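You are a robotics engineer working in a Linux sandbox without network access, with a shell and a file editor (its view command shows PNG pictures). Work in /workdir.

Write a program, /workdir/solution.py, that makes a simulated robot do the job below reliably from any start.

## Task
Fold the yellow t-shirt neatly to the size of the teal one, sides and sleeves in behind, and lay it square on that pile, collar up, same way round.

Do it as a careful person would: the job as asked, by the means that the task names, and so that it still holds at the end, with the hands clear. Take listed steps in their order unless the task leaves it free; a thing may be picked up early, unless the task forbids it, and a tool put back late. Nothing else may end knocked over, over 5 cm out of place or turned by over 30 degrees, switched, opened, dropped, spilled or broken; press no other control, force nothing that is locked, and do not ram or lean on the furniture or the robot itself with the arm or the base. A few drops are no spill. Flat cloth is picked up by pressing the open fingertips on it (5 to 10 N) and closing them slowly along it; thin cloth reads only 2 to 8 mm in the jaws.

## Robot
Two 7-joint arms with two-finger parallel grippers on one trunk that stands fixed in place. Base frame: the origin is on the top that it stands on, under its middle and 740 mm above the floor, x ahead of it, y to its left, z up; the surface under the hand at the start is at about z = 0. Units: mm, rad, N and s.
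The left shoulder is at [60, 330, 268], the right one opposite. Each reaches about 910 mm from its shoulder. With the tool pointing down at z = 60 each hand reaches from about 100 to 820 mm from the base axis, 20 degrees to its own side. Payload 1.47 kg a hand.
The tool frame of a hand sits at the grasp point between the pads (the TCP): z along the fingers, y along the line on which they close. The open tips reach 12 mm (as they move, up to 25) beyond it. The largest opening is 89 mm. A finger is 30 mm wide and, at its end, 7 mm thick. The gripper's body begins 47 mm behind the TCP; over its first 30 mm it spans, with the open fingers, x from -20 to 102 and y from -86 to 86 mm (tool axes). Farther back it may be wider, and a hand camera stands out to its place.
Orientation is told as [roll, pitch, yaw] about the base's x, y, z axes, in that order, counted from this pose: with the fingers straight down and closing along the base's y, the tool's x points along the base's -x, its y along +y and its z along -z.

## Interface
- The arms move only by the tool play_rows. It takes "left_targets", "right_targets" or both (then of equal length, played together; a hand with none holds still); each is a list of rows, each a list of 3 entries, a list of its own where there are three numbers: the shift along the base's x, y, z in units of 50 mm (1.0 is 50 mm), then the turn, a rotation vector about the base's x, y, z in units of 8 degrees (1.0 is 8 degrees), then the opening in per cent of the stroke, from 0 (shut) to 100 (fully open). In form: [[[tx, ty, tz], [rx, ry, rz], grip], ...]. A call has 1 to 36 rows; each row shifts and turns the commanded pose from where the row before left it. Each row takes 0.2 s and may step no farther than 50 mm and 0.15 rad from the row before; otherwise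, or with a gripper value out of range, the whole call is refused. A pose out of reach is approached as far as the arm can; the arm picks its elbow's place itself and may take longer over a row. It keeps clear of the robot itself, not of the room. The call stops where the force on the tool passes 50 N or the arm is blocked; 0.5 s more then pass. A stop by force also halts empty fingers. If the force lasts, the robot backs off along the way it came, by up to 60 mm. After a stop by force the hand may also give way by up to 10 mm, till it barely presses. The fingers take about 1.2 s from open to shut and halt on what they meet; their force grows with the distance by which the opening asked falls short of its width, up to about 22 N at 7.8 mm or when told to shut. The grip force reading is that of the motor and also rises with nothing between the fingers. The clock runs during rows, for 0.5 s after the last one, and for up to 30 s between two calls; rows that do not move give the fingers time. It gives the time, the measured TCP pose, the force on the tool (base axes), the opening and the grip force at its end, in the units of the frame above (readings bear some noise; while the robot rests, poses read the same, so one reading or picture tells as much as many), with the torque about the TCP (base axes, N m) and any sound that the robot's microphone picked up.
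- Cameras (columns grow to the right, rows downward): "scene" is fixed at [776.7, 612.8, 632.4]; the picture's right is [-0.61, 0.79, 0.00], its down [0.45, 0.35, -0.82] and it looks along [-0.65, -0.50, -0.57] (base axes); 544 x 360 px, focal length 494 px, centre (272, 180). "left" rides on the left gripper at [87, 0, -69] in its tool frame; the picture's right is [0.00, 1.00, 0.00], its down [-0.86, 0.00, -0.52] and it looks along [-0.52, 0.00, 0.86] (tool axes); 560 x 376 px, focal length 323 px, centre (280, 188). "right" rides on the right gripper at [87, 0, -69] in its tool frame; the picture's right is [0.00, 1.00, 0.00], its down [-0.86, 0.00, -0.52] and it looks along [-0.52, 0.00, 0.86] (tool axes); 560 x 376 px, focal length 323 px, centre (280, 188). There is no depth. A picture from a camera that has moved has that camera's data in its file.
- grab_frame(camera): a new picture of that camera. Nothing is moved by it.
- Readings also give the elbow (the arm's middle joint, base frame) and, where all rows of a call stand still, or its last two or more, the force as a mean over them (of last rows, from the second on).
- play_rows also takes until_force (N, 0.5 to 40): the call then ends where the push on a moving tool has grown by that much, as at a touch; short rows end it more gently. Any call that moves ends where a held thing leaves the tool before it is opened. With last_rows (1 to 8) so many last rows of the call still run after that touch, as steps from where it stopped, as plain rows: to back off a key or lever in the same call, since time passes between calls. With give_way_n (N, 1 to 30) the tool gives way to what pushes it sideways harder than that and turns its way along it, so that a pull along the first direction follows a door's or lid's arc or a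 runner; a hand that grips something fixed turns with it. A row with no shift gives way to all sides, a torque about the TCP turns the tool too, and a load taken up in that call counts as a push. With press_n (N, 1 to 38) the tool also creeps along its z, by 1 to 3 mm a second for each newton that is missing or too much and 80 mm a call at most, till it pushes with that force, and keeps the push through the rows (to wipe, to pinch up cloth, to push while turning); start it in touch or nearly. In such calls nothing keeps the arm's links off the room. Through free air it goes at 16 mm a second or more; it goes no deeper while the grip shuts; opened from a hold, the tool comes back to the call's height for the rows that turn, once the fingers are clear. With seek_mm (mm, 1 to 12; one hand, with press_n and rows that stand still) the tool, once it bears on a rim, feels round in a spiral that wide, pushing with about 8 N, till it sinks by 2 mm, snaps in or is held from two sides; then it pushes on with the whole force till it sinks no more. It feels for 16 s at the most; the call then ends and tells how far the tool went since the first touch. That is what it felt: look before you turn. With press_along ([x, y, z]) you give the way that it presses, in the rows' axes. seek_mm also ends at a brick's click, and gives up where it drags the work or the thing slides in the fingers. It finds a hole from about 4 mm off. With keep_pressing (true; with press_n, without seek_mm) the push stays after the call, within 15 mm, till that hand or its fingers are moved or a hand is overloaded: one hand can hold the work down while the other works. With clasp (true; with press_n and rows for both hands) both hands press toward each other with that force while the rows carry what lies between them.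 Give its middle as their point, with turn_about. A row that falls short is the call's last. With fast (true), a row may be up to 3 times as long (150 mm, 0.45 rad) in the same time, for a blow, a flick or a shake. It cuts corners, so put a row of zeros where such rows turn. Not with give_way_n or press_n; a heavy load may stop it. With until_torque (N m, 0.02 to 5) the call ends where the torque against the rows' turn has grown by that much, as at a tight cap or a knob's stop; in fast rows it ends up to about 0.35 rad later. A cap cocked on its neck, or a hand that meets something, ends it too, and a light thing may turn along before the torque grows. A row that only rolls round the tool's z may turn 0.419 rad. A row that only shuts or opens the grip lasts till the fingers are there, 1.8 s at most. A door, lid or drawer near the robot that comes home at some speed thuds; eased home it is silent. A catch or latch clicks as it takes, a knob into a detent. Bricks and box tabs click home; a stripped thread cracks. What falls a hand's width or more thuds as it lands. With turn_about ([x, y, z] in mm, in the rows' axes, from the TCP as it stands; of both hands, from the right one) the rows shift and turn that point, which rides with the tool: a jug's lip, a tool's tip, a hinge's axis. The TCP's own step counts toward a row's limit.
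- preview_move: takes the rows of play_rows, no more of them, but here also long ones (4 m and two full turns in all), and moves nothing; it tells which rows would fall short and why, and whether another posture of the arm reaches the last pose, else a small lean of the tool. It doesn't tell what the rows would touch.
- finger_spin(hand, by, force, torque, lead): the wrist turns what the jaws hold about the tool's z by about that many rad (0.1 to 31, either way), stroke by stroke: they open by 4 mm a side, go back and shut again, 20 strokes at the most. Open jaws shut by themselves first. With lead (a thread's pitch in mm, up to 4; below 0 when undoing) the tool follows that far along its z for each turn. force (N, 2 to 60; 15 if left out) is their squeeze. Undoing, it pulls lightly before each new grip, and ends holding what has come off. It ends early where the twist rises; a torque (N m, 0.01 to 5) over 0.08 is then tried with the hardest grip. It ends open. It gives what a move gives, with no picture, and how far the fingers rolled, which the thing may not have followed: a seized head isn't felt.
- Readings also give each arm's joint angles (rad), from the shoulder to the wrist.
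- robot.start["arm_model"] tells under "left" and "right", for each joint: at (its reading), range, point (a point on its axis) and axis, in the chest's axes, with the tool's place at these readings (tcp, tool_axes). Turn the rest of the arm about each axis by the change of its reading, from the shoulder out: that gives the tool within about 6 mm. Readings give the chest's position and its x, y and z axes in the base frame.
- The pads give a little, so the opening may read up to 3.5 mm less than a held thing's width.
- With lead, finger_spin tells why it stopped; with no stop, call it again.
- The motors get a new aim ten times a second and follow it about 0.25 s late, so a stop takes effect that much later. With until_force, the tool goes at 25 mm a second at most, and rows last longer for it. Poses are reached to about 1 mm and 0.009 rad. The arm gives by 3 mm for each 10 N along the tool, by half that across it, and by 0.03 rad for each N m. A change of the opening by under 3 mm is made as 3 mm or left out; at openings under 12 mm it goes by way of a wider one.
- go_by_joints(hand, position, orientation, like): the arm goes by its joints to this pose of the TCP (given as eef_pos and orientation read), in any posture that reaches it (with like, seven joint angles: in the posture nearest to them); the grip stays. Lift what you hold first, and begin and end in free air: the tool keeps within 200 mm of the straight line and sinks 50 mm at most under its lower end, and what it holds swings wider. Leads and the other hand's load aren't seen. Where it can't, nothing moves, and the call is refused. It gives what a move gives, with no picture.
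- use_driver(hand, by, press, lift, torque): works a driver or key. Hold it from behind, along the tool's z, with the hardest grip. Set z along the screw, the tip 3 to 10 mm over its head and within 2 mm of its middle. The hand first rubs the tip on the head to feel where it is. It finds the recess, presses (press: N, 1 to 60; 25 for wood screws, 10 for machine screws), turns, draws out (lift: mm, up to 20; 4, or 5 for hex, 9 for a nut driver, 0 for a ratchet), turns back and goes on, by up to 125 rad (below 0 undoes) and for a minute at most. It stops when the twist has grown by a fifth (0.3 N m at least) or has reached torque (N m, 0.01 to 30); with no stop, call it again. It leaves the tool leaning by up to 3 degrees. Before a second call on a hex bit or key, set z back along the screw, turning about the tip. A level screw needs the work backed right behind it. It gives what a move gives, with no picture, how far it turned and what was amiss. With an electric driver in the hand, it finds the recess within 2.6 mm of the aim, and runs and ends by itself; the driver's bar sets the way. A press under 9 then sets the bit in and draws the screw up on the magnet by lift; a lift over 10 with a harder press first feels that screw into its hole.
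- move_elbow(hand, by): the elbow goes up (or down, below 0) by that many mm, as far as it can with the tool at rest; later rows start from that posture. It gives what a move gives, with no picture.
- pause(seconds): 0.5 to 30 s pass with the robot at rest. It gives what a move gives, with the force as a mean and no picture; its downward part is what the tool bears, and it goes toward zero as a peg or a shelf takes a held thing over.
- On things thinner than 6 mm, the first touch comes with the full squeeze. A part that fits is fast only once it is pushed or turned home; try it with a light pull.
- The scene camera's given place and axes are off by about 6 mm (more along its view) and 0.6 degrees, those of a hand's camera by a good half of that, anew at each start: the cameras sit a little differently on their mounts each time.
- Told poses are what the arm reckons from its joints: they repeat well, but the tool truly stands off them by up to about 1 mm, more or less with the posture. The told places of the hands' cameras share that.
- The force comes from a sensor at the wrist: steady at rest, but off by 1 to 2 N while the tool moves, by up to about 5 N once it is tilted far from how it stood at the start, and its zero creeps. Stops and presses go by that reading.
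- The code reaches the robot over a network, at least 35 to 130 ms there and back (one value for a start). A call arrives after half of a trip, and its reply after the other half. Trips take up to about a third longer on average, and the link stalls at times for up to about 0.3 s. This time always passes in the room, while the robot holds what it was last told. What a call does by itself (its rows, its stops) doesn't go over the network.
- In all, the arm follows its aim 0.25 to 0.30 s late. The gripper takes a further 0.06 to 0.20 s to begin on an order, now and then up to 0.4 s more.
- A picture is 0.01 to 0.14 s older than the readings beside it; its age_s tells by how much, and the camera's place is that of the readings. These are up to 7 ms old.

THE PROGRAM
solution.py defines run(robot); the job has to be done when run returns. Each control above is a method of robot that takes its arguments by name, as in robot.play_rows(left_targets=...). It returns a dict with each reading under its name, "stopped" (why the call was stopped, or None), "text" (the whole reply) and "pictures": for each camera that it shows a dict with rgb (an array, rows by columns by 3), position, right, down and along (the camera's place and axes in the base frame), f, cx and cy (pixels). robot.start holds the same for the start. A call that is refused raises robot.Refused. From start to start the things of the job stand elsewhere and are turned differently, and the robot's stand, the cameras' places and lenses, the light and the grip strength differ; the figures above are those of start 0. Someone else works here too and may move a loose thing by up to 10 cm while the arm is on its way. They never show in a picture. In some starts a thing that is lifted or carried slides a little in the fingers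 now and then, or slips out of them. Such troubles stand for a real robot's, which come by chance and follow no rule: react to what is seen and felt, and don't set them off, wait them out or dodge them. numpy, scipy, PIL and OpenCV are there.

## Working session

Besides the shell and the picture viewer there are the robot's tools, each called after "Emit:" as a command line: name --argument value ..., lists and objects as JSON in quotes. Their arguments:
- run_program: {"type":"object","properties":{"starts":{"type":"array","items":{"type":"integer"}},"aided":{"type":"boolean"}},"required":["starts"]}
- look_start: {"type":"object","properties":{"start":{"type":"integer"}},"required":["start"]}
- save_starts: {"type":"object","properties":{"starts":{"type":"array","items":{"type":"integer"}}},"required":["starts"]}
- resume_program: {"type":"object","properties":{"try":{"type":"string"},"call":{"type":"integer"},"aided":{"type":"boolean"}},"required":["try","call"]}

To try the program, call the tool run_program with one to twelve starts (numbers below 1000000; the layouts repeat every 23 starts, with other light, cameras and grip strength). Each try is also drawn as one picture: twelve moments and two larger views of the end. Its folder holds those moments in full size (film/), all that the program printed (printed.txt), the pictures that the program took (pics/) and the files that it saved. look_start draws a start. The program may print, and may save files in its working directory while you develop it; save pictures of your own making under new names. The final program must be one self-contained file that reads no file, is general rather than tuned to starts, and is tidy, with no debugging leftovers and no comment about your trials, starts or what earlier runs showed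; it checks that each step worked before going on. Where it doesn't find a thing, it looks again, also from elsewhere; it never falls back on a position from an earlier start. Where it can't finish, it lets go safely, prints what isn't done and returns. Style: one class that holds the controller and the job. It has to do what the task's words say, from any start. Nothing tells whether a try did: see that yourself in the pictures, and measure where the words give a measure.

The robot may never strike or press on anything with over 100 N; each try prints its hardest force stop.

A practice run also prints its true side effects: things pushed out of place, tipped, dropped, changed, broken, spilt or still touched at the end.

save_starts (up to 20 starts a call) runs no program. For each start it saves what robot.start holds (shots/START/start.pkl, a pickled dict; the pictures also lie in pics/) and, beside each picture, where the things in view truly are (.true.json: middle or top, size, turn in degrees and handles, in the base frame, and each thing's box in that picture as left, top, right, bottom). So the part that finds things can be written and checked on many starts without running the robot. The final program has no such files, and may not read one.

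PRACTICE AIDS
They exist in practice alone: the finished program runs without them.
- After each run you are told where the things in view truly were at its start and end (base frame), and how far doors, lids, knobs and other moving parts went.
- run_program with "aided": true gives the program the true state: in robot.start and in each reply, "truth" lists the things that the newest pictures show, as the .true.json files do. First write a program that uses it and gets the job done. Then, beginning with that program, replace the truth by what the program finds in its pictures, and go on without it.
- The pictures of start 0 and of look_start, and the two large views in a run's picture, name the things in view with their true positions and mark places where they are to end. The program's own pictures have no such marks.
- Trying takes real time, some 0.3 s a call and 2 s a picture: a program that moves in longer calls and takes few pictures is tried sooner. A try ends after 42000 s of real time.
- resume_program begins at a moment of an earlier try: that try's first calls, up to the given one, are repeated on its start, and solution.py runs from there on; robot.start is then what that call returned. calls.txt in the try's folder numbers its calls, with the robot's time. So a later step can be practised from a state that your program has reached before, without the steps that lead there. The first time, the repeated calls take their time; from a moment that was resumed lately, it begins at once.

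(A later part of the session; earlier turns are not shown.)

```bash
cd /workdir/runs; for s in 312 316 310 299 300 301 321 303 306 308 313; do echo == $s; grep -E "push_pile n=|  push |  pile " 015_start$s/log.txt | tail -n 22 | cut -c1-170; done
```

```text
== 312
  #286 [7264|490.9] slide/push_pile/push_pile n=17 L[445, 228, 133] F[0, 0, 0] w88.3/0 R[434, -44, 134] F[0, 0, 0] w88.8/0
  #287 [7338|495.3] slide/push_pile/push_pile n=19 L[510, 203, 131] F[0, 0, 0] w88.3/0 R[367, -17, 134] F[0, 0, 0] w88.8/0
  push True ['left', 'right'] [440.+94.j 440.+94.j] [96. 65.]
  pile (444+91j) yaw 65 size (187+229j) true ([462.0, 224.0, 31.0], 89.0)
  push False ['left', 'right'] [444.+91.j 444.+91.j] [65. 22.]
  push False ['left', 'right'] [444.+91.j 444.+91.j] [65. 37.]
  #296 [7392|510.7] slide/push_pile/push_pile n=14 L[524, 201, 132] F[0, 0, 0] w88.3/0 R[259, -567, 324] F[0, 0, 0] w88.8/0
  #297 [7433|514.5] slide/push_pile/push_pile n=15 L[526, 158, 132] F[0, 0, 0] w88.3/0
  push True ['left'] [444.+91.j 440.+60.j] [65. 60.]
  pile (434+57j) yaw 59 size (187+229j) true ([462.0, 224.0, 31.0], 89.0)
  push False ['left', 'right'] [434.+57.j 434.+57.j] [59. 22.]
  push False ['left', 'right'] [434.+57.j 434.+57.j] [59. 37.]
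  push False ['left', 'right'] [434.+57.j 434.+57.j] [59. 22.]
  push False ['left', 'right'] [434.+57.j 434.+57.j] [59. 37.]
  #305 [7484|530.6] slide/push_pile/push_pile n=28 L[339, -41, 132] F[0, 0, 0] w88.3/0 R[259, -567, 324] F[0, 0, 0] w88.8/0
  #306 [7681|538.3] slide/push_pile/push_pile n=35 L[648, 303, 133] F[0, 0, 0] w88.3/0
  push True ['left'] [434. +57.j 776.+332.j] [59. 27.]
  pile (764+329j) yaw 16 size (187+229j) true ([462.0, 224.0, 31.0], 89.0)
  #314 [7727|556.0] slide/push_pile/push_pile n=34 L[646, 260, 131] F[0, 0, 0] w88.3/0 R[259, -567, 324] F[0, 0, 0] w88.8/0
  #315 [7760|559.5] slide/push_pile/push_pile n=14 L[666, 258, 132] F[0, 0, 0] w88.3/0
  push True ['left'] [764.+329.j 776.+331.j] [16. 19.]
  pile (780+340j) yaw 23 size (187+229j) true ([462.0, 224.0, 31.0], 89.0)
== 316
  push False ['left', 'right'] [389.+53.j 389.+53.j] [-61. -33.]
  push False ['left', 'right'] [389.+53.j 389.+53.j] [-61.  53.]
  push False ['left', 'right'] [389.+53.j 389.+53.j] [-61.  39.]
  push False ['left', 'right'] [389.+53.j 389.+53.j] [-61.  24.]
  push False ['left', 'right'] [389.+53.j 389.+53.j] [-61.  10.]
  push False ['left', 'right'] [389.+53.j 389.+53.j] [-61.  -4.]
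  push False ['left', 'right'] [389.+53.j 389.+53.j] [-61. -19.]
  push False ['left', 'right'] [389.+53.j 389.+53.j] [-61. -33.]
  push False ['left'] [389.+53.j 455.-86.j] [-61. -29.]
  #332 [7055|556.0] slide/push_pile/push_pile n=28 L[259, 568, 324] F[0, 0, 0] w88.9/0 R[297, 152, 132] F[0, 0, 0] w88.4/0
  #333 [7179|561.9] slide/push_pile/push_pile n=26 R[327, -53, 133] F[0, 0, 0] w88.4/0
  push True ['right'] [389.+53.j 455.-86.j] [-61. -29.]
  pile (456-75j) yaw -32 size (186+225j) true ([392.0, 56.0, 31.0], -89.0)
  #341 [7224|577.4] slide/push_pile/push_pile n=17 L[525, 63, 132] F[1, -1, 0] w88.9/0 R[259, -568, 325] F[0, 0, 0] w88.4/0
  #342 [7259|581.9] slide/push_pile/push_pile n=15 L[496, 43, 133] F[1, -1, 0] w88.9/0
  push True ['left'] [456.-75.j 439.-91.j] [-32. -28.]
  pile (433-98j) yaw -31 size (186+225j) true ([392.0, 56.0, 31.0], -89.0)
  #350 [7310|598.6] slide/push_pile/push_pile n=28 L[366, -235, 132] F[0, 1, 0] w88.9/0 R[260, -567, 324] F[0, 0, 0] w88.4/0
  #351 [7517|607.3] slide/push_pile/push_pile n=36 L[614, 143, 109] F[0, 0, 0] w88.9/0
  #352 [7519|608.3] slide/push_pile/push_pile n=1 L[614, 142, 131] F[1, 0, 0] w88.9/0
  push True ['left'] [433. -98.j 496.+231.j] [-31.  48.]
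  pile (504+218j) yaw 44 size (186+225j) true ([392.0, 56.0, 31.0], -89.0)
== 310
  pile (396+773j) yaw 87 size (185+225j) true ([393.0, 777.0, 31.0], 86.0)
  pile (396+773j) yaw 86 size (185+225j) true ([393.0, 777.0, 31.0], 86.0)
  pile (396+772j) yaw 86 size (185+225j) true ([393.0, 777.0, 31.0], 86.0)
  pile (396+773j) yaw 86 size (185+225j) true ([393.0, 777.0, 31.0], 86.0)
  pile (396+773j) yaw 86 size (185+225j) true ([393.0, 777.0, 31.0], 86.0)
  pile (396+772j) yaw 86 size (185+225j) true ([393.0, 777.0, 31.0], 86.0)
  pile (396+773j) yaw 86 size (185+225j) true ([393.0, 777.0, 31.0], 86.0)
  pile (396+773j) yaw 87 size (185+225j) true ([393.0, 777.0, 31.0], 86.0)
  pile (396+773j) yaw 86 size (185+225j) true ([393.0, 777.0, 31.0], 86.0)
  pile (396+772j) yaw 86 size (185+225j) true ([393.0, 777.0, 31.0], 86.0)
  pile (396+773j) yaw 86 size (185+225j) true ([393.0, 777.0, 31.0], 86.0)
  pile (396+773j) yaw 86 size (185+225j) true ([393.0, 777.0, 31.0], 86.0)
  pile (396+773j) yaw 86 size (185+225j) true ([393.0, 777.0, 31.0], 86.0)
  pile (396+772j) yaw 86 size (185+225j) true ([393.0, 777.0, 31.0], 86.0)
  pile (396+773j) yaw 86 size (185+225j) true ([393.0, 777.0, 31.0], 86.0)
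  pile (375+255j) yaw 90 size (185+225j) true ([377.0, 258.0, 31.0], 90.0)
  #387 [9742|704.3] slide/push_pile/push_pile n=22 L[372, 120, 133] F[-1, 1, 0] w88.8/0 R[260, -567, 324] F[-1, 0, 0] w88.3/0
  #388 [9895|711.1] slide/push_pile/push_pile n=31 L[386, 642, 134] F[-1, 0, 0] w88.8/0
  push True ['left'] [375.+255.j 396.+773.j] [90. 87.]
  pile (407+759j) yaw 84 size (185+225j) true ([403.0, 762.0, 31.0], 84.0)
== 299
  pile (184+641j) yaw 86 size (185+227j) true ([184.0, 638.0, 31.0], 84.0)
  pile (184+640j) yaw 86 size (185+227j) true ([184.0, 638.0, 31.0], 84.0)
  pile (184+639j) yaw 85 size (185+227j) true ([184.0, 638.0, 31.0], 84.0)
  pile (184+639j) yaw 85 size (185+227j) true ([184.0, 638.0, 31.0], 84.0)
  pile (184+639j) yaw 85 size (185+227j) true ([184.0, 638.0, 31.0], 84.0)
  pile (184+640j) yaw 85 size (185+227j) true ([184.0, 638.0, 31.0], 84.0)
  pile (185+640j) yaw 85 size (185+227j) true ([184.0, 638.0, 31.0], 84.0)
  pile (184+639j) yaw 85 size (185+227j) true ([184.0, 638.0, 31.0], 84.0)
  pile (184+639j) yaw 85 size (185+227j) true ([184.0, 638.0, 31.0], 84.0)
  pile (184+639j) yaw 85 size (185+227j) true ([184.0, 638.0, 31.0], 84.0)
  pile (184+639j) yaw 85 size (185+227j) true ([184.0, 638.0, 31.0], 84.0)
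  pile (184+640j) yaw 86 size (185+227j) true ([184.0, 638.0, 31.0], 84.0)
  pile (397+291j) yaw 90 size (185+227j) true ([396.0, 287.0, 31.0], 88.0)
  #312 [7299|529.7] slide/push_pile/push_pile n=25 L[423, 158, 132] F[0, 0, 0] w88.9/0 R[259, -568, 324] F[0, 0, 0] w88.9/0
  #313 [7418|535.9] slide/push_pile/push_pile n=28 L[334, 485, 132] F[0, 0, 0] w88.9/0
  push True ['left'] [397.+291.j 311.+612.j] [90. 90.]
  pile (326+617j) yaw 90 size (185+227j) true ([327.0, 613.0, 31.0], 90.0)
  #327 [7466|549.5] slide/push_pile/push_pile n=13 L[480, 604, 131] F[0, 0, 0] w88.9/0 R[259, -568, 324] F[0, 0, 0] w88.9/0
  #328 [7540|553.9] slide/push_pile/push_pile n=19 L[330, 618, 133] F[0, 1, 0] w88.9/0
  push True ['left'] [326.+617.j 184.+641.j] [90. 86.]
  pile (182+634j) yaw 90 size (185+227j) true ([185.0, 632.0, 31.0], 89.0)
== 300
  pile (331+205j) yaw -150 size (191+230j) true ([327.0, 198.0, 31.0], -149.0)
  pile (372+156j) yaw -149 size (191+230j) true ([367.0, 149.0, 31.0], -149.0)
  pile (148-568j) yaw 102 size (191+230j) true ([142.0, -571.0, 31.0], 100.0)
  pile (148-568j) yaw 101 size (191+230j) true ([142.0, -571.0, 31.0], 100.0)
  pile (148-567j) yaw 102 size (191+230j) true ([142.0, -571.0, 31.0], 100.0)
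  pile (148-567j) yaw 102 size (191+230j) true ([142.0, -571.0, 31.0], 100.0)
  pile (148-568j) yaw 101 size (191+230j) true ([142.0, -571.0, 31.0], 100.0)
  pile (148-568j) yaw 101 size (191+230j) true ([142.0, -571.0, 31.0], 100.0)
  pile (147-567j) yaw 102 size (191+230j) true ([142.0, -571.0, 31.0], 100.0)
  pile (149-568j) yaw 101 size (191+230j) true ([142.0, -571.0, 31.0], 100.0)
  pile (149-568j) yaw 101 size (191+230j) true ([142.0, -571.0, 31.0], 100.0)
  pile (149-568j) yaw 101 size (191+230j) true ([142.0, -571.0, 31.0], 100.0)
  pile (148-567j) yaw 102 size (191+230j) true ([142.0, -571.0, 31.0], 100.0)
  pile (149-568j) yaw 101 size (191+230j) true ([142.0, -571.0, 31.0], 100.0)
  pile (148-567j) yaw 102 size (191+230j) true ([142.0, -571.0, 31.0], 100.0)
  pile (147-567j) yaw 102 size (191+230j) true ([142.0, -571.0, 31.0], 100.0)
  pile (148-568j) yaw 101 size (191+230j) true ([142.0, -571.0, 31.0], 100.0)
  pile (430-223j) yaw 90 size (191+230j) true ([429.0, -228.0, 31.0], 89.0)
  #471 [10120|815.3] slide/push_pile/push_pile n=10 L[260, 568, 324] F[0, -1, 0] w88.7/0 R[439, -359, 132] F[0, 0, 0] w88.7/0
  #472 [10253|823.3] slide/push_pile/push_pile n=33 R[399, 151, 131] F[0, 0, 0] w88.7/0
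  push True ['right'] [430.-223.j 373.+277.j] [90. 97.]
  pile (375+289j) yaw 103 size (191+230j) true ([369.0, 281.0, 31.0], 102.0)
== 301
  push False ['left', 'right'] [425.+90.j 425.+90.j] [ 83. -44.]
  push False ['left', 'right'] [425.+90.j 425.+90.j] [ 83. -30.]
  push False ['left', 'right'] [425.+90.j 425.+90.j] [ 83. -15.]
  push False ['left', 'right'] [425.+90.j 425.+90.j] [83. -1.]
  push False ['left', 'right'] [425.+90.j 425.+90.j] [83. 13.]
  push False ['left', 'right'] [425.+90.j 425.+90.j] [83. 28.]
  push False ['left', 'right'] [425.+90.j 425.+90.j] [83. 42.]
  push False ['left', 'right'] [425.+90.j 425.+90.j] [83. 56.]
  push False ['left'] [425. +90.j 569.+367.j] [83. 12.]
  push False ['left'] [425. +90.j 622.+387.j] [83. -0.]
  push False ['left'] [425. +90.j 546.+450.j] [83. 21.]
  push False ['left'] [425. +90.j 601.+489.j] [83. 10.]
  #317 [7383|543.5] slide/push_pile/push_pile n=22 L[404, -44, 134] F[0, 0, 0] w88.8/0 R[259, -567, 324] F[1, 1, 0] w88.4/0
  #318 [7572|551.3] slide/push_pile/push_pile n=35 L[406, 463, 133] F[0, 0, 0] w88.8/0
  push True ['left'] [425. +90.j 517.+534.j] [83. 34.]
  pile (531+501j) yaw 20 size (185+225j) true ([448.0, 206.0, 31.0], 77.0)
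  #327 [7620|565.8] slide/push_pile/push_pile n=13 L[492, 650, 132] F[-1, 0, 0] w88.8/0 R[259, -567, 324] F[1, 1, 1] w88.4/0
  #328 [7809|573.6] slide/push_pile/push_pile n=36 L[577, 58, 22] F[1, 4, 6] w90.8/3
  #329 [7923|577.2] slide/push_pile/push_pile n=19 L[424, -154, 22] F[2, 1, 4] w90.0/1 STOP stopped in row 14 (left hand): the held thing left the tool; the commanded pos
  #330 [7942|579.0] push_pile n=6 L[450, -143, 132] F[0, 0, 0] w88.8/0
  push True ['left'] [531.+501.j 308.-186.j] [ 20. -68.]
  pile (297-190j) yaw -66 size (185+225j) true ([301.0, -190.0, 31.0], -64.0)
== 321
  pile (268-746j) yaw 142 size (186+224j) true ([264.0, -750.0, 31.0], 141.0)
  pile (268-746j) yaw 142 size (186+224j) true ([264.0, -750.0, 31.0], 141.0)
  pile (268-746j) yaw 142 size (186+224j) true ([264.0, -750.0, 31.0], 141.0)
  pile (268-745j) yaw 143 size (186+224j) true ([264.0, -750.0, 31.0], 141.0)
  pile (268-746j) yaw 142 size (186+224j) true ([264.0, -750.0, 31.0], 141.0)
  pile (268-746j) yaw 142 size (186+224j) true ([264.0, -750.0, 31.0], 141.0)
  pile (269-746j) yaw 141 size (186+224j) true ([264.0, -750.0, 31.0], 141.0)
  pile (269-746j) yaw 141 size (186+224j) true ([264.0, -750.0, 31.0], 141.0)
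  pile (267-746j) yaw 143 size (186+224j) true ([264.0, -750.0, 31.0], 141.0)
  pile (268-746j) yaw 142 size (186+224j) true ([264.0, -750.0, 31.0], 141.0)
  pile (372-240j) yaw 90 size (186+224j) true ([372.0, -243.0, 31.0], 89.0)
  #508 [11170|839.3] slide/push_pile/push_pile n=10 L[259, 568, 324] F[0, -1, 0] w88.8/0 R[387, -377, 133] F[0, 0, 0] w88.8/0
  #509 [11299|845.0] slide/push_pile/push_pile n=32 R[304, 122, 27] F[-1, -2, 3] w89.5/2 STOP stopped in row 26 (right hand): the force on the tool passed its limit at 50
  pile (372-240j) yaw 90 size (186+224j) true ([293.0, 243.0, 31.0], 98.0)
  #529 [11471|872.6] slide/push_pile/push_pile n=10 L[260, 567, 324] F[0, 0, 0] w88.8/0 R[388, -376, 133] F[0, 0, 0] w88.8/0
  #530 [11510|879.7] slide/push_pile/push_pile n=32 R[299, 137, 134] F[-1, 0, 0] w88.8/0
  push True ['right'] [372.-240.j 283.+268.j] [90. 90.]
  pile (303+279j) yaw 92 size (186+224j) true ([299.0, 275.0, 31.0], 92.0)
  #539 [11557|894.2] slide/push_pile/push_pile n=13 L[456, 287, 132] F[0, -2, -1] w88.8/0 R[259, -568, 324] F[0, 1, 0] w88.8/0
  #540 [11588|897.6] slide/push_pile/push_pile n=14 L[430, 275, 132] F[-1, -1, -1] w88.8/0
  push True ['left'] [303.+279.j 284.+272.j] [92. 90.]
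  pile (282+280j) yaw 90 size (186+224j) true ([278.0, 276.0, 31.0], 89.0)
== 303
  pile (627-213j) yaw 6 size (186+227j) true ([588.0, -173.0, 31.0], 16.0)
  push False ['right'] [627.-213.j 740.-200.j] [6. 1.]
  push False ['right'] [627.-213.j 639.-211.j] [6. 6.]
  #355 [7373|631.0] slide/push_pile/push_pile n=34 L[492, -201, 132] F[0, -2, 0] w88.7/0 R[260, -568, 324] F[0, 0, 0] w88.7/0
  #356 [7416|634.2] slide/push_pile/push_pile n=13 L[509, -204, 132] F[0, -1, 0] w88.7/0
  push True ['left'] [627.-213.j 639.-214.j] [6. 6.]
  pile (640-217j) yaw 3 size (186+227j) true ([588.0, -173.0, 31.0], 16.0)
  push False ['right'] [640.-217.j 740.-200.j] [3. 1.]
  push False ['right'] [640.-217.j 652.-215.j] [3. 3.]
  #365 [7480|656.5] slide/push_pile/push_pile n=34 L[506, -196, 134] F[0, -1, 0] w88.7/0 R[260, -567, 323] F[0, 0, 0] w88.7/0
  #366 [7532|660.9] slide/push_pile/push_pile n=15 L[523, -191, 131] F[0, -1, 0] w88.7/0
  push True ['left'] [640.-217.j 652.-215.j] [3. 2.]
  pile (654-220j) yaw -1 size (186+227j) true ([588.0, -173.0, 31.0], 16.0)
  push False ['right'] [654.-220.j 740.-200.j] [-1.  1.]
  #374 [7598|682.1] slide/push_pile/push_pile n=34 L[260, 567, 324] F[0, -1, 0] w88.7/0 R[516, -236, 132] F[0, 0, 0] w88.7/0
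  #375 [7639|685.1] slide/push_pile/push_pile n=12 R[534, -234, 134] F[0, 0, 0] w88.7/0
  push True ['right'] [654.-220.j 666.-219.j] [-1. -1.]
  pile (667-222j) yaw -3 size (186+227j) true ([588.0, -173.0, 31.0], 16.0)
  #384 [7687|700.9] slide/push_pile/push_pile n=13 L[259, 568, 324] F[0, -1, 0] w88.7/0 R[529, -252, 133] F[0, 0, 0] w88.7/0
  #385 [7738|705.3] slide/push_pile/push_pile n=15 R[612, -235, 133] F[0, 0, 0] w88.7/0
  push True ['right'] [667.-222.j 740.-200.j] [-3.  1.]
  pile (739-215j) yaw -4 size (186+227j) true ([588.0, -173.0, 31.0], 16.0)
== 306
  push True ['left', 'right'] [421.+96.j 421.+96.j] [-77. -49.]
  pile (422+94j) yaw -48 size (186+227j) true ([424.0, 97.0, 31.0], -49.0)
  push False ['left', 'right'] [422.+94.j 422.+94.j] [-48.  23.]
  push False ['left', 'right'] [422.+94.j 422.+94.j] [-48.   9.]
  push False ['left', 'right'] [422.+94.j 422.+94.j] [-48.  -6.]
  push False ['left', 'right'] [422.+94.j 422.+94.j] [-48. -20.]
  push False ['left', 'right'] [422.+94.j 422.+94.j] [-48.  23.]
  push False ['left', 'right'] [422.+94.j 422.+94.j] [-48.   9.]
  push False ['left', 'right'] [422.+94.j 422.+94.j] [-48.  -6.]
  push False ['left', 'right'] [422.+94.j 422.+94.j] [-48. -20.]
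  push False ['left', 'right'] [422.+94.j 422.+94.j] [-48.  23.]
  push False ['left', 'right'] [422.+94.j 422.+94.j] [-48.   9.]
  push False ['left', 'right'] [422.+94.j 422.+94.j] [-48.  -6.]
  push False ['left', 'right'] [422.+94.j 422.+94.j] [-48. -20.]
  #331 [6960|529.4] slide/push_pile/push_pile n=31 L[315, -17, 132] F[-1, 1, 0] w88.8/0 R[259, -568, 324] F[0, 0, 0] w88.8/0
  #332 [7106|535.2] slide/push_pile/push_pile n=26 L[515, 44, 132] F[0, 1, 0] w88.8/0
  push True ['left'] [422. +94.j 543.+189.j] [-48. -16.]
  pile (529+193j) yaw -13 size (186+227j) true ([529.0, 194.0, 31.0], -14.0)
  #341 [7146|547.0] slide/push_pile/push_pile n=16 L[670, 194, 133] F[0, 0, 1] w88.8/0 R[258, -567, 324] F[0, 0, 0] w88.8/0
  #342 [7239|551.8] slide/push_pile/push_pile n=21 L[506, 302, 134] F[0, 1, 1] w88.8/0
  push True ['left'] [529.+193.j 392.+230.j] [-13.  18.]
  pile (393+219j) yaw 25 size (186+227j) true ([393.0, 220.0, 31.0], 23.0)
== 308
  #289 [7113|493.7] slide/push_pile/push_pile n=10 L[453, 374, 132] F[1, 1, 0] w88.7/0 R[260, -568, 324] F[1, 0, 1] w88.7/0
  #290 [7179|498.1] slide/push_pile/push_pile n=19 L[431, 226, 133] F[1, 1, 1] w88.7/0
  push True ['left'] [439.+242.j 420.+100.j] [90. 90.]
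  pile (431+90j) yaw 94 size (184+223j) true ([428.0, 91.0, 31.0], 94.0)
  push False ['left', 'right'] [431.+90.j 431.+90.j] [94. 43.]
  push False ['left', 'right'] [431.+90.j 431.+90.j] [94. 57.]
  #301 [7230|514.9] slide/push_pile/push_pile n=17 L[437, 223, 132] F[1, 0, 0] w88.7/0 R[425, -47, 134] F[0, -1, 1] w88.7/0
  #302 [7313|520.1] slide/push_pile/push_pile n=19 L[487, 205, 132] F[1, 1, 1] w88.7/0 R[374, -27, 134] F[0, -1, 0] w88.7/0
  push True ['left', 'right'] [431.+90.j 431.+90.j] [94. 71.]
  pile (436+87j) yaw 71 size (184+223j) true ([434.0, 88.0, 31.0], 70.0)
  #311 [7360|537.7] slide/push_pile/push_pile n=25 L[363, -28, 132] F[0, -1, -1] w88.7/0 R[259, -568, 324] F[1, -1, 1] w88.7/0
  #312 [7461|542.9] slide/push_pile/push_pile n=23 L[371, 160, 133] F[0, -1, -1] w88.7/0
  push True ['left'] [436. +87.j 479.+232.j] [71. 47.]
  pile (490+224j) yaw 39 size (184+223j) true ([490.0, 226.0, 31.0], 39.0)
  #323 [7505|557.5] slide/push_pile/push_pile n=13 L[382, 336, 134] F[0, 0, 0] w88.7/0 R[260, -567, 324] F[0, -1, 1] w88.7/0
  #324 [7553|560.5] slide/push_pile/push_pile n=12 L[385, 310, 133] F[0, 0, 0] w88.7/0
  push True ['left'] [490.+224.j 496.+208.j] [39. 43.]
  pile (501+207j) yaw 43 size (184+223j) true ([498.0, 209.0, 31.0], 41.0)
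  #332 [7597|574.0] slide/push_pile/push_pile n=19 L[613, 104, 132] F[0, -1, 0] w88.7/0 R[260, -568, 324] F[1, 0, 1] w88.7/0
  #333 [7647|577.7] slide/push_pile/push_pile n=15 L[592, 144, 132] F[0, 0, 0] w88.7/0
  push True ['left'] [501.+207.j 478.+235.j] [43. 47.]
  pile (478+233j) yaw 47 size (184+223j) true ([475.0, 235.0, 31.0], 45.0)
== 313
  pile (452+633j) yaw 72 size (195+233j) true ([443.0, 637.0, 31.0], 72.0)
  pile (453+633j) yaw 72 size (195+233j) true ([443.0, 637.0, 31.0], 72.0)
  pile (453+634j) yaw 72 size (195+233j) true ([443.0, 637.0, 31.0], 72.0)
  pile (453+635j) yaw 73 size (195+233j) true ([443.0, 637.0, 31.0], 72.0)
  pile (453+634j) yaw 72 size (195+233j) true ([443.0, 637.0, 31.0], 72.0)
  pile (453+634j) yaw 72 size (195+233j) true ([443.0, 637.0, 31.0], 72.0)
  pile (453+634j) yaw 72 size (195+233j) true ([443.0, 637.0, 31.0], 72.0)
  pile (453+635j) yaw 73 size (195+233j) true ([443.0, 637.0, 31.0], 72.0)
  pile (453+635j) yaw 72 size (195+233j) true ([443.0, 637.0, 31.0], 72.0)
  pile (453+635j) yaw 73 size (195+233j) true ([443.0, 637.0, 31.0], 72.0)
  pile (453+635j) yaw 73 size (195+233j) true ([443.0, 637.0, 31.0], 72.0)
  pile (400+220j) yaw 80 size (195+233j) true ([393.0, 235.0, 31.0], 80.0)
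  #280 [6546|471.3] slide/push_pile/push_pile n=22 L[380, 81, 133] F[0, 0, 0] w88.7/0 R[259, -567, 324] F[0, 0, 0] w88.7/0
  #281 [6801|477.9] slide/push_pile/push_pile n=29 L[414, 502, 134] F[-1, 0, 0] w88.7/0
  push True ['left'] [400.+220.j 452.+633.j] [80. 72.]
  pile (443+635j) yaw 79 size (195+233j) true ([432.0, 639.0, 31.0], 81.0)
```

```bash
cd /workdir/runs; grep -vE "^  truth|preview" 015_start318/log.txt | cut -c1-220 | tail -n 150
```

```text
  pile (360-580j) yaw 80 size (185+225j) true ([207.0, -24.0, 31.0], 80.0)
  #490 [9192|757.2] inspect/look/fly n=17 L[381, 46, 522] F[0, 0, 0] w88.9/0 R[260, -568, 324] F[0, 0, 0] w88.9/0
  #493 [9199|759.6] inspect/look/fly n=7 L[473, -144, 522] F[0, 0, 0] w88.9/0 R[259, -567, 324] F[0, 0, 0] w88.9/0
  #496 [9215|765.7] step/inspect/park n=22 L[259, 568, 323] F[0, 0, 0] w88.9/0
NOTE 18 spread score=816.0 hems=[1.0, 1.0] sleeves=[1.0, 1.0] front=0.0 misfit=88.53 ends=[(610.62+209.53j), (531.4-240.79j)] at (704-23j) 169
  plan span 282 cost 21 at (240+15j) way 170 side 1 swap False
  #498 [9230|772.0] lay_out/take/take n=25 L[306, 181, 100] F[-1, 0, 0] w50.2/0 R[249, -90, 98] F[0, 0, 0] w49.8/0
  #501 [9262|774.1] lay_out/take/take n=4 L[308, 175, 35] F[0, 0, 0] w50.2/0 R[259, -92, 51] F[-13, -13, 43] w60.4/21
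  #502 [9316|776.1] lay_out/take/take/pinch/press n=4 L[308, 175, 25] F[0, 0, 2] w50.2/0 R[260, -91, 46] F[-1, 1, 8] w54.3/3
  #503 [9386|778.1] lay_out/take/take/pinch/press n=4 L[309, 174, 24] F[0, -1, 6] w50.5/2 R[260, -91, 47] F[-1, 1, 8] w53.6/2
  #504 [9547|780.5] lay_out/lay_out/take/take/pinch n=9 L[325, 161, 27] F[-2, 1, 6] w4.2/28 R[276, -78, 65] F[-4, -3, 16] w13.3/22
  took {'left': ((-4+5j), 283, 34), 'right': ((-6+5j), 300, 34)}
  #505 [9786|788.5] lay_by_hem/lay_out/lay_out n=36 L[488, 114, 152] F[-1, 0, 0] w3.4/28 R[440, -166, 148] F[0, 1, 0] w2.7/8
  #506 [9861|791.5] lay_by_hem/lay_out/lay_out n=9 L[267, 151, 32] F[3, -6, 3] w4.2/28 R[221, -120, 31] F[14, 3, 7] w3.0/28
  #508 [9930|795.0] lay_out/release/release n=2 L[267, 149, 34] F[0, 0, 0] w30.0/0 R[224, -118, 33] F[0, 0, 0] w29.6/0
  #509 [9957|796.6] lay_out/release/release n=5 L[233, 160, 105] F[0, 0, 0] w30.0/0 R[185, -121, 100] F[0, 0, 0] w29.6/0
  #512 [9974|803.1] top_shirt/top_shirt/fly n=28 L[259, 568, 323] F[0, 0, 0] w88.9/0 R[322, -548, 352] F[1, 0, -1] w88.9/0
  #515 [9979|804.8] top_shirt/top_shirt/fly n=4 L[259, 567, 324] F[0, 0, 0] w88.9/0 R[274, -508, 350] F[1, 0, -2] w88.9/0
  #518 [9986|807.4] top_shirt/top_shirt/fly n=4 L[259, 568, 324] F[-1, 0, 0] w88.9/0 R[370, -589, 355] F[0, 0, -1] w88.9/0
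  pile (360-580j) yaw 80 size (185+225j) true ([168.0, 15.0, 31.0], 81.0)
  #521 [9998|812.3] inspect/look/fly n=16 L[259, 568, 324] F[-1, 0, 0] w88.9/0 R[410, -52, 522] F[0, 1, 0] w88.9/0
  #524 [10009|816.8] step/inspect/park n=17 R[260, -568, 323] F[0, 0, 0] w88.9/0
NOTE 19 spread score=624.0 hems=[1.0, 1.0] sleeves=[0.0, 1.0] front=0.0 misfit=48.03 ends=[(266.97+150.5j), (221.87-119.79j)] at (649-0j) 177
  plan span 282 cost 21 at (240-15j) way -170 side 1 swap False
  #526 [10031|824.3] lay_out/take/take n=31 L[269, 162, 99] F[0, 0, 0] w50.2/0 R[292, -124, 98] F[0, 0, 0] w50.2/0
  #529 [10054|826.3] lay_out/take/take n=4 L[268, 159, 36] F[-1, 0, 0] w50.2/0 R[297, -119, 40] F[2, 1, 8] w51.7/3
  #530 [10085|827.7] lay_out/take/take/pinch/press n=4 L[269, 159, 25] F[-1, 0, 3] w50.2/0 R[295, -121, 34] F[0, 0, 6] w51.3/1
  #531 [10114|829.2] lay_out/take/take/pinch/press n=4 L[270, 157, 24] F[0, 0, 6] w50.5/1 R[294, -122, 30] F[0, -1, 1] w50.5/0
  #532 [10146|830.6] lay_out/take/take/pinch/press n=4 L[270, 157, 24] F[-2, -1, 7] w50.9/2 R[294, -121, 26] F[0, -1, 3] w50.2/0
  #533 [10184|832.1] lay_out/take/take/pinch/press n=4 L[270, 157, 24] F[-1, -1, 7] w50.9/2 R[295, -121, 25] F[0, 0, 6] w50.5/1
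  #534 [10249|834.6] lay_out/lay_out/take/take/pinch n=9 L[275, 138, 27] F[0, 1, 6] w3.4/11 R[304, -102, 27] F[-1, -2, 7] w2.7/11
  took {'left': ((-3+3j), 264, 34), 'right': ((-3+1j), 306, 34)}
  #535 [10386|842.4] lay_by_hem/lay_out/lay_out n=36 L[557, 184, 274] F[0, -4, 0] w3.4/12 R[602, -94, 272] F[0, 4, -1] w2.7/10
  #536 [10477|846.2] lay_by_hem/lay_out/lay_out n=13 L[222, 119, 35] F[16, 2, 6] w3.0/28 R[266, -150, 31] F[1, 6, 3] w3.0/11
  #538 [10611|850.2] lay_out/release/release n=2 L[229, 114, 39] F[0, 1, 0] w30.0/0 R[268, -146, 34] F[0, -1, 0] w29.6/0
  #539 [10655|852.0] lay_out/release/release n=5 L[184, 119, 104] F[0, 0, 0] w30.0/0 R[232, -159, 103] F[0, 0, 0] w29.6/0
  #542 [10672|858.7] top_shirt/top_shirt/fly n=28 L[260, 568, 323] F[0, 0, 0] w88.9/0 R[323, -548, 352] F[0, 0, 0] w88.9/0
  #545 [10677|860.4] top_shirt/top_shirt/fly n=4 L[259, 567, 324] F[0, 0, 0] w88.9/0 R[274, -508, 351] F[1, 0, -1] w88.9/0
  #548 [10685|863.0] top_shirt/top_shirt/fly n=4 L[260, 569, 323] F[0, 0, 0] w88.9/0 R[371, -589, 354] F[0, 0, 0] w88.9/0
  pile (360-580j) yaw 80 size (185+225j) true ([166.0, 4.0, 32.0], 82.0)
  #551 [10699|868.1] inspect/look/fly n=17 L[409, 51, 523] F[0, 0, 0] w88.9/0 R[260, -568, 324] F[0, 0, 0] w88.9/0
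  #554 [10717|872.6] step/inspect/park n=17 L[259, 567, 324] F[0, 0, 0] w88.9/0
NOTE 20 spread score=380.0 hems=[0.0, 1.0] sleeves=[0.0, 1.0] front=0.0 misfit=104.12 ends=[(222.55+119.1j), (266.6-149.79j)] at (574+94j) -162
  plan span 319 cost 2 at (570-105j) way -30 side -1 swap False
  #556 [10740|878.6] lay_out/take/take n=19 L[578, 74, 100] F[0, 0, 0] w49.8/0 R[306, -132, 98] F[0, 0, 0] w50.2/0
  #559 [10796|881.4] lay_out/take/take n=4 L[580, 64, 34] F[-1, 0, 0] w49.8/0 R[306, -136, 35] F[0, 0, 2] w50.2/0
  #560 [10836|882.8] lay_out/take/take/pinch/press n=4 L[580, 64, 25] F[-1, 1, 5] w50.5/1 R[306, -136, 31] F[0, 0, 2] w49.8/0
  #561 [10875|884.4] lay_out/take/take/pinch/press n=4 L[581, 64, 25] F[-2, 1, 7] w50.5/2 R[306, -137, 27] F[0, -1, 4] w49.8/0
  #562 [10947|886.8] lay_out/lay_out/take/take/pinch n=9 L[560, 62, 27] F[1, 1, 7] w2.3/5 R[312, -115, 28] F[0, -1, 3] w2.7/5
  took {'left': ((1-6j), 583, 34), 'right': ((4+1j), 311, 34)}
  #563 [11042|892.2] <genexpr>/lay_out/lay_out n=23 L[282, 222, 504] F[-1, 0, 0] w1.9/3 R[144, -22, 508] F[0, 0, -1] w2.7/6
  #565 [11077|894.2] <genexpr>/lay_out/lay_out n=1 L[302, 248, 504] F[-1, 0, 0] w1.9/4 R[130, -48, 508] F[0, 0, 0] w2.7/5
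  #567 [11168|899.0] <genexpr>/lay_out/lay_out n=20 L[653, 40, 32] F[0, 0, 0] w1.9/4 R[486, -249, 31] F[0, 0, 1] w2.7/5
  #569 [11207|900.8] lay_out/release/release n=2 L[653, 40, 32] F[-1, 0, 0] w30.0/0 R[486, -249, 31] F[0, 0, 0] w29.6/0
  #570 [11236|902.4] lay_out/release/release n=5 L[678, 25, 106] F[-1, 0, 0] w30.0/0 R[511, -264, 106] F[0, 0, 0] w29.6/0
  #573 [11253|908.1] top_shirt/top_shirt/fly n=20 L[260, 568, 324] F[-1, 0, 0] w88.9/0 R[323, -548, 352] F[0, 0, -1] w88.9/0
  #576 [11260|910.6] top_shirt/top_shirt/fly n=4 L[259, 566, 324] F[-1, 0, 0] w88.9/0 R[274, -509, 351] F[1, 0, -1] w88.9/0
  #579 [11266|912.5] top_shirt/top_shirt/fly n=4 L[259, 568, 324] F[-1, 0, 0] w88.9/0 R[372, -588, 353] F[1, 0, 0] w88.9/0
  pile (360-580j) yaw 80 size (185+225j) true ([170.0, -5.0, 31.0], 74.0)
  #582 [11276|916.7] inspect/look/fly n=16 L[260, 567, 324] F[-1, 0, 0] w88.9/0 R[360, -39, 523] F[0, 1, -1] w88.9/0
  #585 [11288|921.0] step/inspect/park n=17 R[260, -568, 324] F[0, 0, 0] w88.9/0
NOTE 21 spread score=488.0 hems=[0.0, 1.0] sleeves=[0.0, 1.0] front=0.0 misfit=88.26 ends=[(652.65+39.61j), (486.14-249.27j)] at (395-273j) 59
  plan span 282 cost 1 at (300-150j) way -130 side 1 swap False
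  #587 [11302|926.7] lay_out/take/take n=22 L[250, -52, 100] F[0, 1, 0] w50.2/0 R[468, -262, 99] F[0, 0, 0] w49.8/0
  #590 [11316|928.2] lay_out/take/take n=4 L[257, -44, 63] F[-1, 0, 0] w50.2/0 R[458, -264, 61] F[0, 0, 0] w49.8/0 STOP stopped in row 3 (left hand): the force on the tool passed its limit at 50 N (the readings are from 
NOTE 22 hitch stopped in row 3 (left hand): the force on the tool passed its limit at 50 N (the readings are from after the stop); the commanded pose is now the measured one 
  #591 [11345|929.7] let_go n=3 L[257, -44, 63] F[-1, 1, 0] w45.2/0 R[460, -264, 62] F[0, 0, 0] w44.8/0
  #592 [11367|931.0] let_go n=3 L[257, -44, 64] F[-1, 1, 1] w45.2/0 R[460, -264, 62] F[0, 0, 0] w44.8/0
  #593 [11384|932.2] let_go/park n=2 L[257, -45, 149] F[-1, 0, 0] w44.8/0 R[460, -264, 149] F[0, 0, 0] w44.8/0
  #595 [11398|937.4] let_go/park n=22 L[259, 568, 324] F[-1, 1, 0] w88.9/0 R[259, -568, 323] F[0, 0, 0] w88.5/0
  #597 [11403|939.6] top_shirt/top_shirt/fly n=7 L[260, 567, 324] F[-1, 0, 0] w88.9/0 R[323, -548, 352] F[0, 0, -1] w88.5/0
  #600 [11409|941.4] top_shirt/top_shirt/fly n=4 L[260, 568, 324] F[-1, 0, 0] w88.9/0 R[273, -509, 350] F[1, 0, -1] w88.5/0
  #603 [11415|943.2] top_shirt/top_shirt/fly n=4 L[259, 567, 323] F[0, 0, 0] w88.9/0 R[372, -590, 353] F[0, 0, -1] w88.5/0
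  pile (360-580j) yaw 80 size (185+225j) true ([170.0, -5.0, 31.0], 74.0)
  #606 [11428|947.4] inspect/look/fly n=16 L[259, 567, 323] F[-1, 0, 0] w88.9/0 R[425, -88, 523] F[0, 0, 0] w88.5/0
  #609 [11442|951.6] step/inspect/park n=16 R[258, -568, 324] F[0, 0, 0] w88.5/0
NOTE 23 spread score=-80.0 hems=[0.0, 0.0] sleeves=[0.0, 0.0] front=0.0 misfit=inf ends=[] at (693-4j) -156
  #612 [11455|955.7] draw_out/take/take n=15 L[484, 167, 99] F[0, 0, 0] w50.2/0 R[260, -567, 324] F[0, 0, 0] w88.5/0
  #614 [11461|957.4] draw_out/take/take n=4 L[479, 168, 44] F[0, 0, 0] w50.2/0
  #615 [11478|958.8] draw_out/take/take/pinch/press n=4 L[478, 169, 32] F[0, 0, 0] w50.2/0
  #616 [11508|960.3] draw_out/take/take/pinch/press n=4 L[481, 167, 24] F[-2, -1, 6] w50.5/1
  #617 [11570|962.8] <genexpr>/draw_out/take/take/pinch n=9 L[487, 148, 27] F[-2, 2, 8] w2.7/17
  took {'left': ((4+5j), 452, 34)}
  #618 [11671|968.6] open_out/<genexpr>/draw_out n=26 L[304, -239, 604] F[0, 0, -1] w2.3/17
  #620 [11753|973.4] open_out/<genexpr>/draw_out n=20 L[498, 254, 34] F[-1, 0, 0] w2.7/18
  #622 [11781|974.9] draw_out/release/release n=2 L[497, 254, 34] F[-1, 0, 0] w29.6/0
  #623 [11796|976.4] draw_out/release/release n=4 L[504, 272, 109] F[0, 1, 0] w29.6/0
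  #626 [11805|980.0] top_shirt/top_shirt/fly n=13 L[259, 568, 324] F[-1, 0, 0] w88.5/0 R[323, -548, 352] F[1, 0, 0] w88.5/0
  #629 [11811|981.8] top_shirt/top_shirt/fly n=4 L[261, 567, 324] F[-1, 0, 0] w88.5/0 R[274, -509, 350] F[1, 0, -1] w88.5/0
  #632 [11817|984.5] top_shirt/top_shirt/fly n=4 L[258, 568, 324] F[-1, 0, 0] w88.5/0 R[370, -590, 355] F[1, 0, 0] w88.5/0
  pile (360-580j) yaw 80 size (185+225j) true ([170.0, -5.0, 31.0], 74.0)
  #635 [11829|989.7] inspect/look/fly n=17 L[377, 58, 523] F[0, 0, 0] w88.5/0 R[260, -567, 324] F[0, 0, 0] w88.5/0
  #638 [11839|994.2] step/inspect/park n=17 L[259, 568, 324] F[-1, 0, 0] w88.5/0
NOTE 24 drawn score=506.39 ends=[(511.01+275.66j), (309.63-188.96j)]
  plan span 476 cost 1 at (525-75j) way -30 side -1 swap False
  #640 [11854|1000.9] lay_out/take/take n=28 L[510, 270, 100] F[-1, 0, 0] w50.5/0 R[313, -184, 100] F[0, 0, 0] w49.8/0
  #643 [11866|1002.7] lay_out/take/take n=4 L[506, 269, 35] F[-1, 0, 0] w50.5/0 R[306, -187, 34] F[0, 0, 0] w49.8/0
  #644 [11893|1004.2] lay_out/take/take/pinch/press n=4 L[507, 269, 26] F[-2, 0, 5] w50.9/1 R[307, -186, 25] F[0, 0, 4] w49.8/0
  #645 [11924|1005.6] lay_out/take/take/pinch/press n=4 L[508, 269, 26] F[-2, 1, 7] w50.9/1 R[307, -185, 24] F[-1, 1, 6] w50.2/2
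  #646 [11980|1008.1] lay_out/lay_out/take/take/pinch n=9 L[501, 249, 28] F[-2, 2, 8] w2.7/27 R[319, -167, 27] F[-1, -1, 7] w2.3/28
  took {'left': ((-3+1j), 454, 34), 'right': ((5-4j), 287, 34)}
  #647 [12088|1013.5] <genexpr>/lay_out/lay_out n=24 L[337, 283, 415] F[-1, 0, 0] w2.7/26 R[120, -95, 415] F[0, 0, 0] w2.3/28
  #649 [12130|1015.8] <genexpr>/lay_out/lay_out n=1 L[353, 307, 415] F[-2, -1, 0] w2.7/27 R[108, -117, 416] F[1, 2, 0] w2.3/28 STOP stopped in row 1 (left hand): the force on the tool changed by as much as was asked; the
  #651 [12227|1020.0] <genexpr>/lay_out/lay_out n=17 L[646, 132, 32] F[-1, -1, 1] w2.7/27 R[404, -284, 31] F[0, 1, 1] w2.3/28
  #653 [12264|1021.5] lay_out/release/release n=2 L[645, 134, 31] F[0, 0, 0] w29.6/0 R[405, -284, 31] F[0, 0, 0] w29.6/0
  #654 [12289|1023.2] lay_out/release/release n=5 L[670, 119, 106] F[-1, 0, 0] w29.6/0 R[430, -299, 106] F[0, 0, 0] w29.6/0
  #657 [12299|1027.7] top_shirt/top_shirt/fly n=18 L[258, 567, 323] F[-1, 0, 0] w88.9/0 R[324, -549, 352] F[0, 0, -1] w88.9/0
  #660 [12304|1029.4] top_shirt/top_shirt/fly n=4 L[260, 569, 325] F[-1, 1, 0] w88.9/0 R[274, -508, 350] F[1, 0, -1] w88.9/0
  #663 [12311|1032.0] top_shirt/top_shirt/fly n=4 L[260, 567, 324] F[0, 0, 0] w88.9/0 R[370, -589, 355] F[1, 0, 0] w88.9/0
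  pile (360-580j) yaw 80 size (185+225j) true ([170.0, -5.0, 31.0], 74.0)
  #666 [12326|1037.5] inspect/look/fly n=19 L[356, 37, 522] F[-1, 0, 0] w88.9/0 R[261, -567, 323] F[0, 0, 0] w88.9/0
  #669 [12341|1043.1] step/inspect/park n=19 L[258, 566, 326] F[0, 0, 0] w88.9/0
NOTE 25 spread score=608.0 hems=[1.0, 0.0] sleeves=[1.0, 1.0] front=0.0 misfit=215.07 ends=[(645.72+132.33j), (404.14-284.17j)] at (437+152j) -73
  plan span 421 cost 4 at (570-45j) way -20 side -1 swap False
  #671 [12357|1049.0] lay_out/take/take n=22 L[644, 144, 98] F[-1, 0, 0] w49.8/0 R[236, -28, 99] F[0, 0, 0] w50.2/0
  #674 [12378|1050.7] lay_out/take/take n=4 L[642, 143, 52] F[-2, 0, -1] w50.2/0 R[249, -30, 63] F[0, -3, 5] w50.5/2 STOP stopped in row 4 (right hand): the force on the tool passed its limit at 53 N (the readings are fr
NOTE 26 hitch stopped in row 4 (right hand): the force on the tool passed its limit at 53 N (the readings are from after the stop); the commanded pose is now the measured one 
  #675 [12420|1052.4] let_go n=3 L[643, 142, 52] F[0, 0, 0] w44.8/0 R[250, -30, 65] F[1, -3, 8] w45.2/2
  #676 [12447|1053.7] let_go n=3 L[643, 142, 52] F[0, 0, 0] w44.8/0 R[250, -30, 65] F[1, -3, 8] w45.2/2
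  #677 [12463|1054.9] let_go/park n=3 L[642, 143, 148] F[-1, 0, 0] w44.8/0 R[248, -30, 145] F[0, 0, 0] w44.5/0
  #679 [12476|1060.1] let_go/park n=22 L[259, 567, 325] F[-1, 1, 0] w88.9/0 R[259, -568, 323] F[1, 0, 0] w88.9/0
  #680 [12479|1061.3] joints right [-0.5, -0.6, -0.2, 2.3, -0.1, 1.4, 0.1] -> [-0.9, -0.6, 0.0, 2.3, 0.0, 1.4, -0.0] None
  #682 [12484|1063.6] top_shirt/top_shirt/fly n=7 L[259, 567, 324] F[0, 0, 0] w88.9/0 R[323, -549, 353] F[1, 0, -1] w88.9/0
  #685 [12491|1065.4] top_shirt/top_shirt/fly n=4 L[259, 568, 324] F[0, 0, 0] w88.9/0 R[273, -509, 351] F[1, 0, -1] w88.9/0
  #688 [12498|1067.3] top_shirt/top_shirt/fly n=4 L[260, 568, 324] F[0, 0, 0] w88.9/0 R[371, -589, 354] F[1, 0, -1] w88.9/0
  pile (360-580j) yaw 80 size (185+225j) true ([170.0, -5.0, 31.0], 74.0)
  #691 [12509|1071.5] inspect/look/fly n=16 L[260, 568, 324] F[0, 0, 0] w88.9/0 R[405, -40, 522] F[0, 1, -1] w88.9/0
Traceback (most recent call last):
  File "solution.py", line 1638, in run
    job.run()
    ~~~~~~~^^
  File "solution.py", line 1452, in run
    if self.step():
       ~~~~~~~~~^^
  File "solution.py", line 1425, in step
    self.inspect()
    ~~~~~~~~~~~~^^
  File "solution.py", line 1408, in inspect
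    view = self.look(self.spot, level, 330.0 if 0 in self.folds else 500.0)
  File "solution.py", line 472, in look
    self.fly({hand: self.lookout(hand, at, height)})
    ~~~~~~~~^^^^^^^^^^^^^^^^^^^^^^^^^^^^^^^^^^^^^^^^
  File "solution.py", line 390, in fly
    self.move(paths)
    ~~~~~~~~~^^^^^^^
  File "solution.py", line 1533, in move
    raise TimeoutError
TimeoutError

NOTE 27 end 
```

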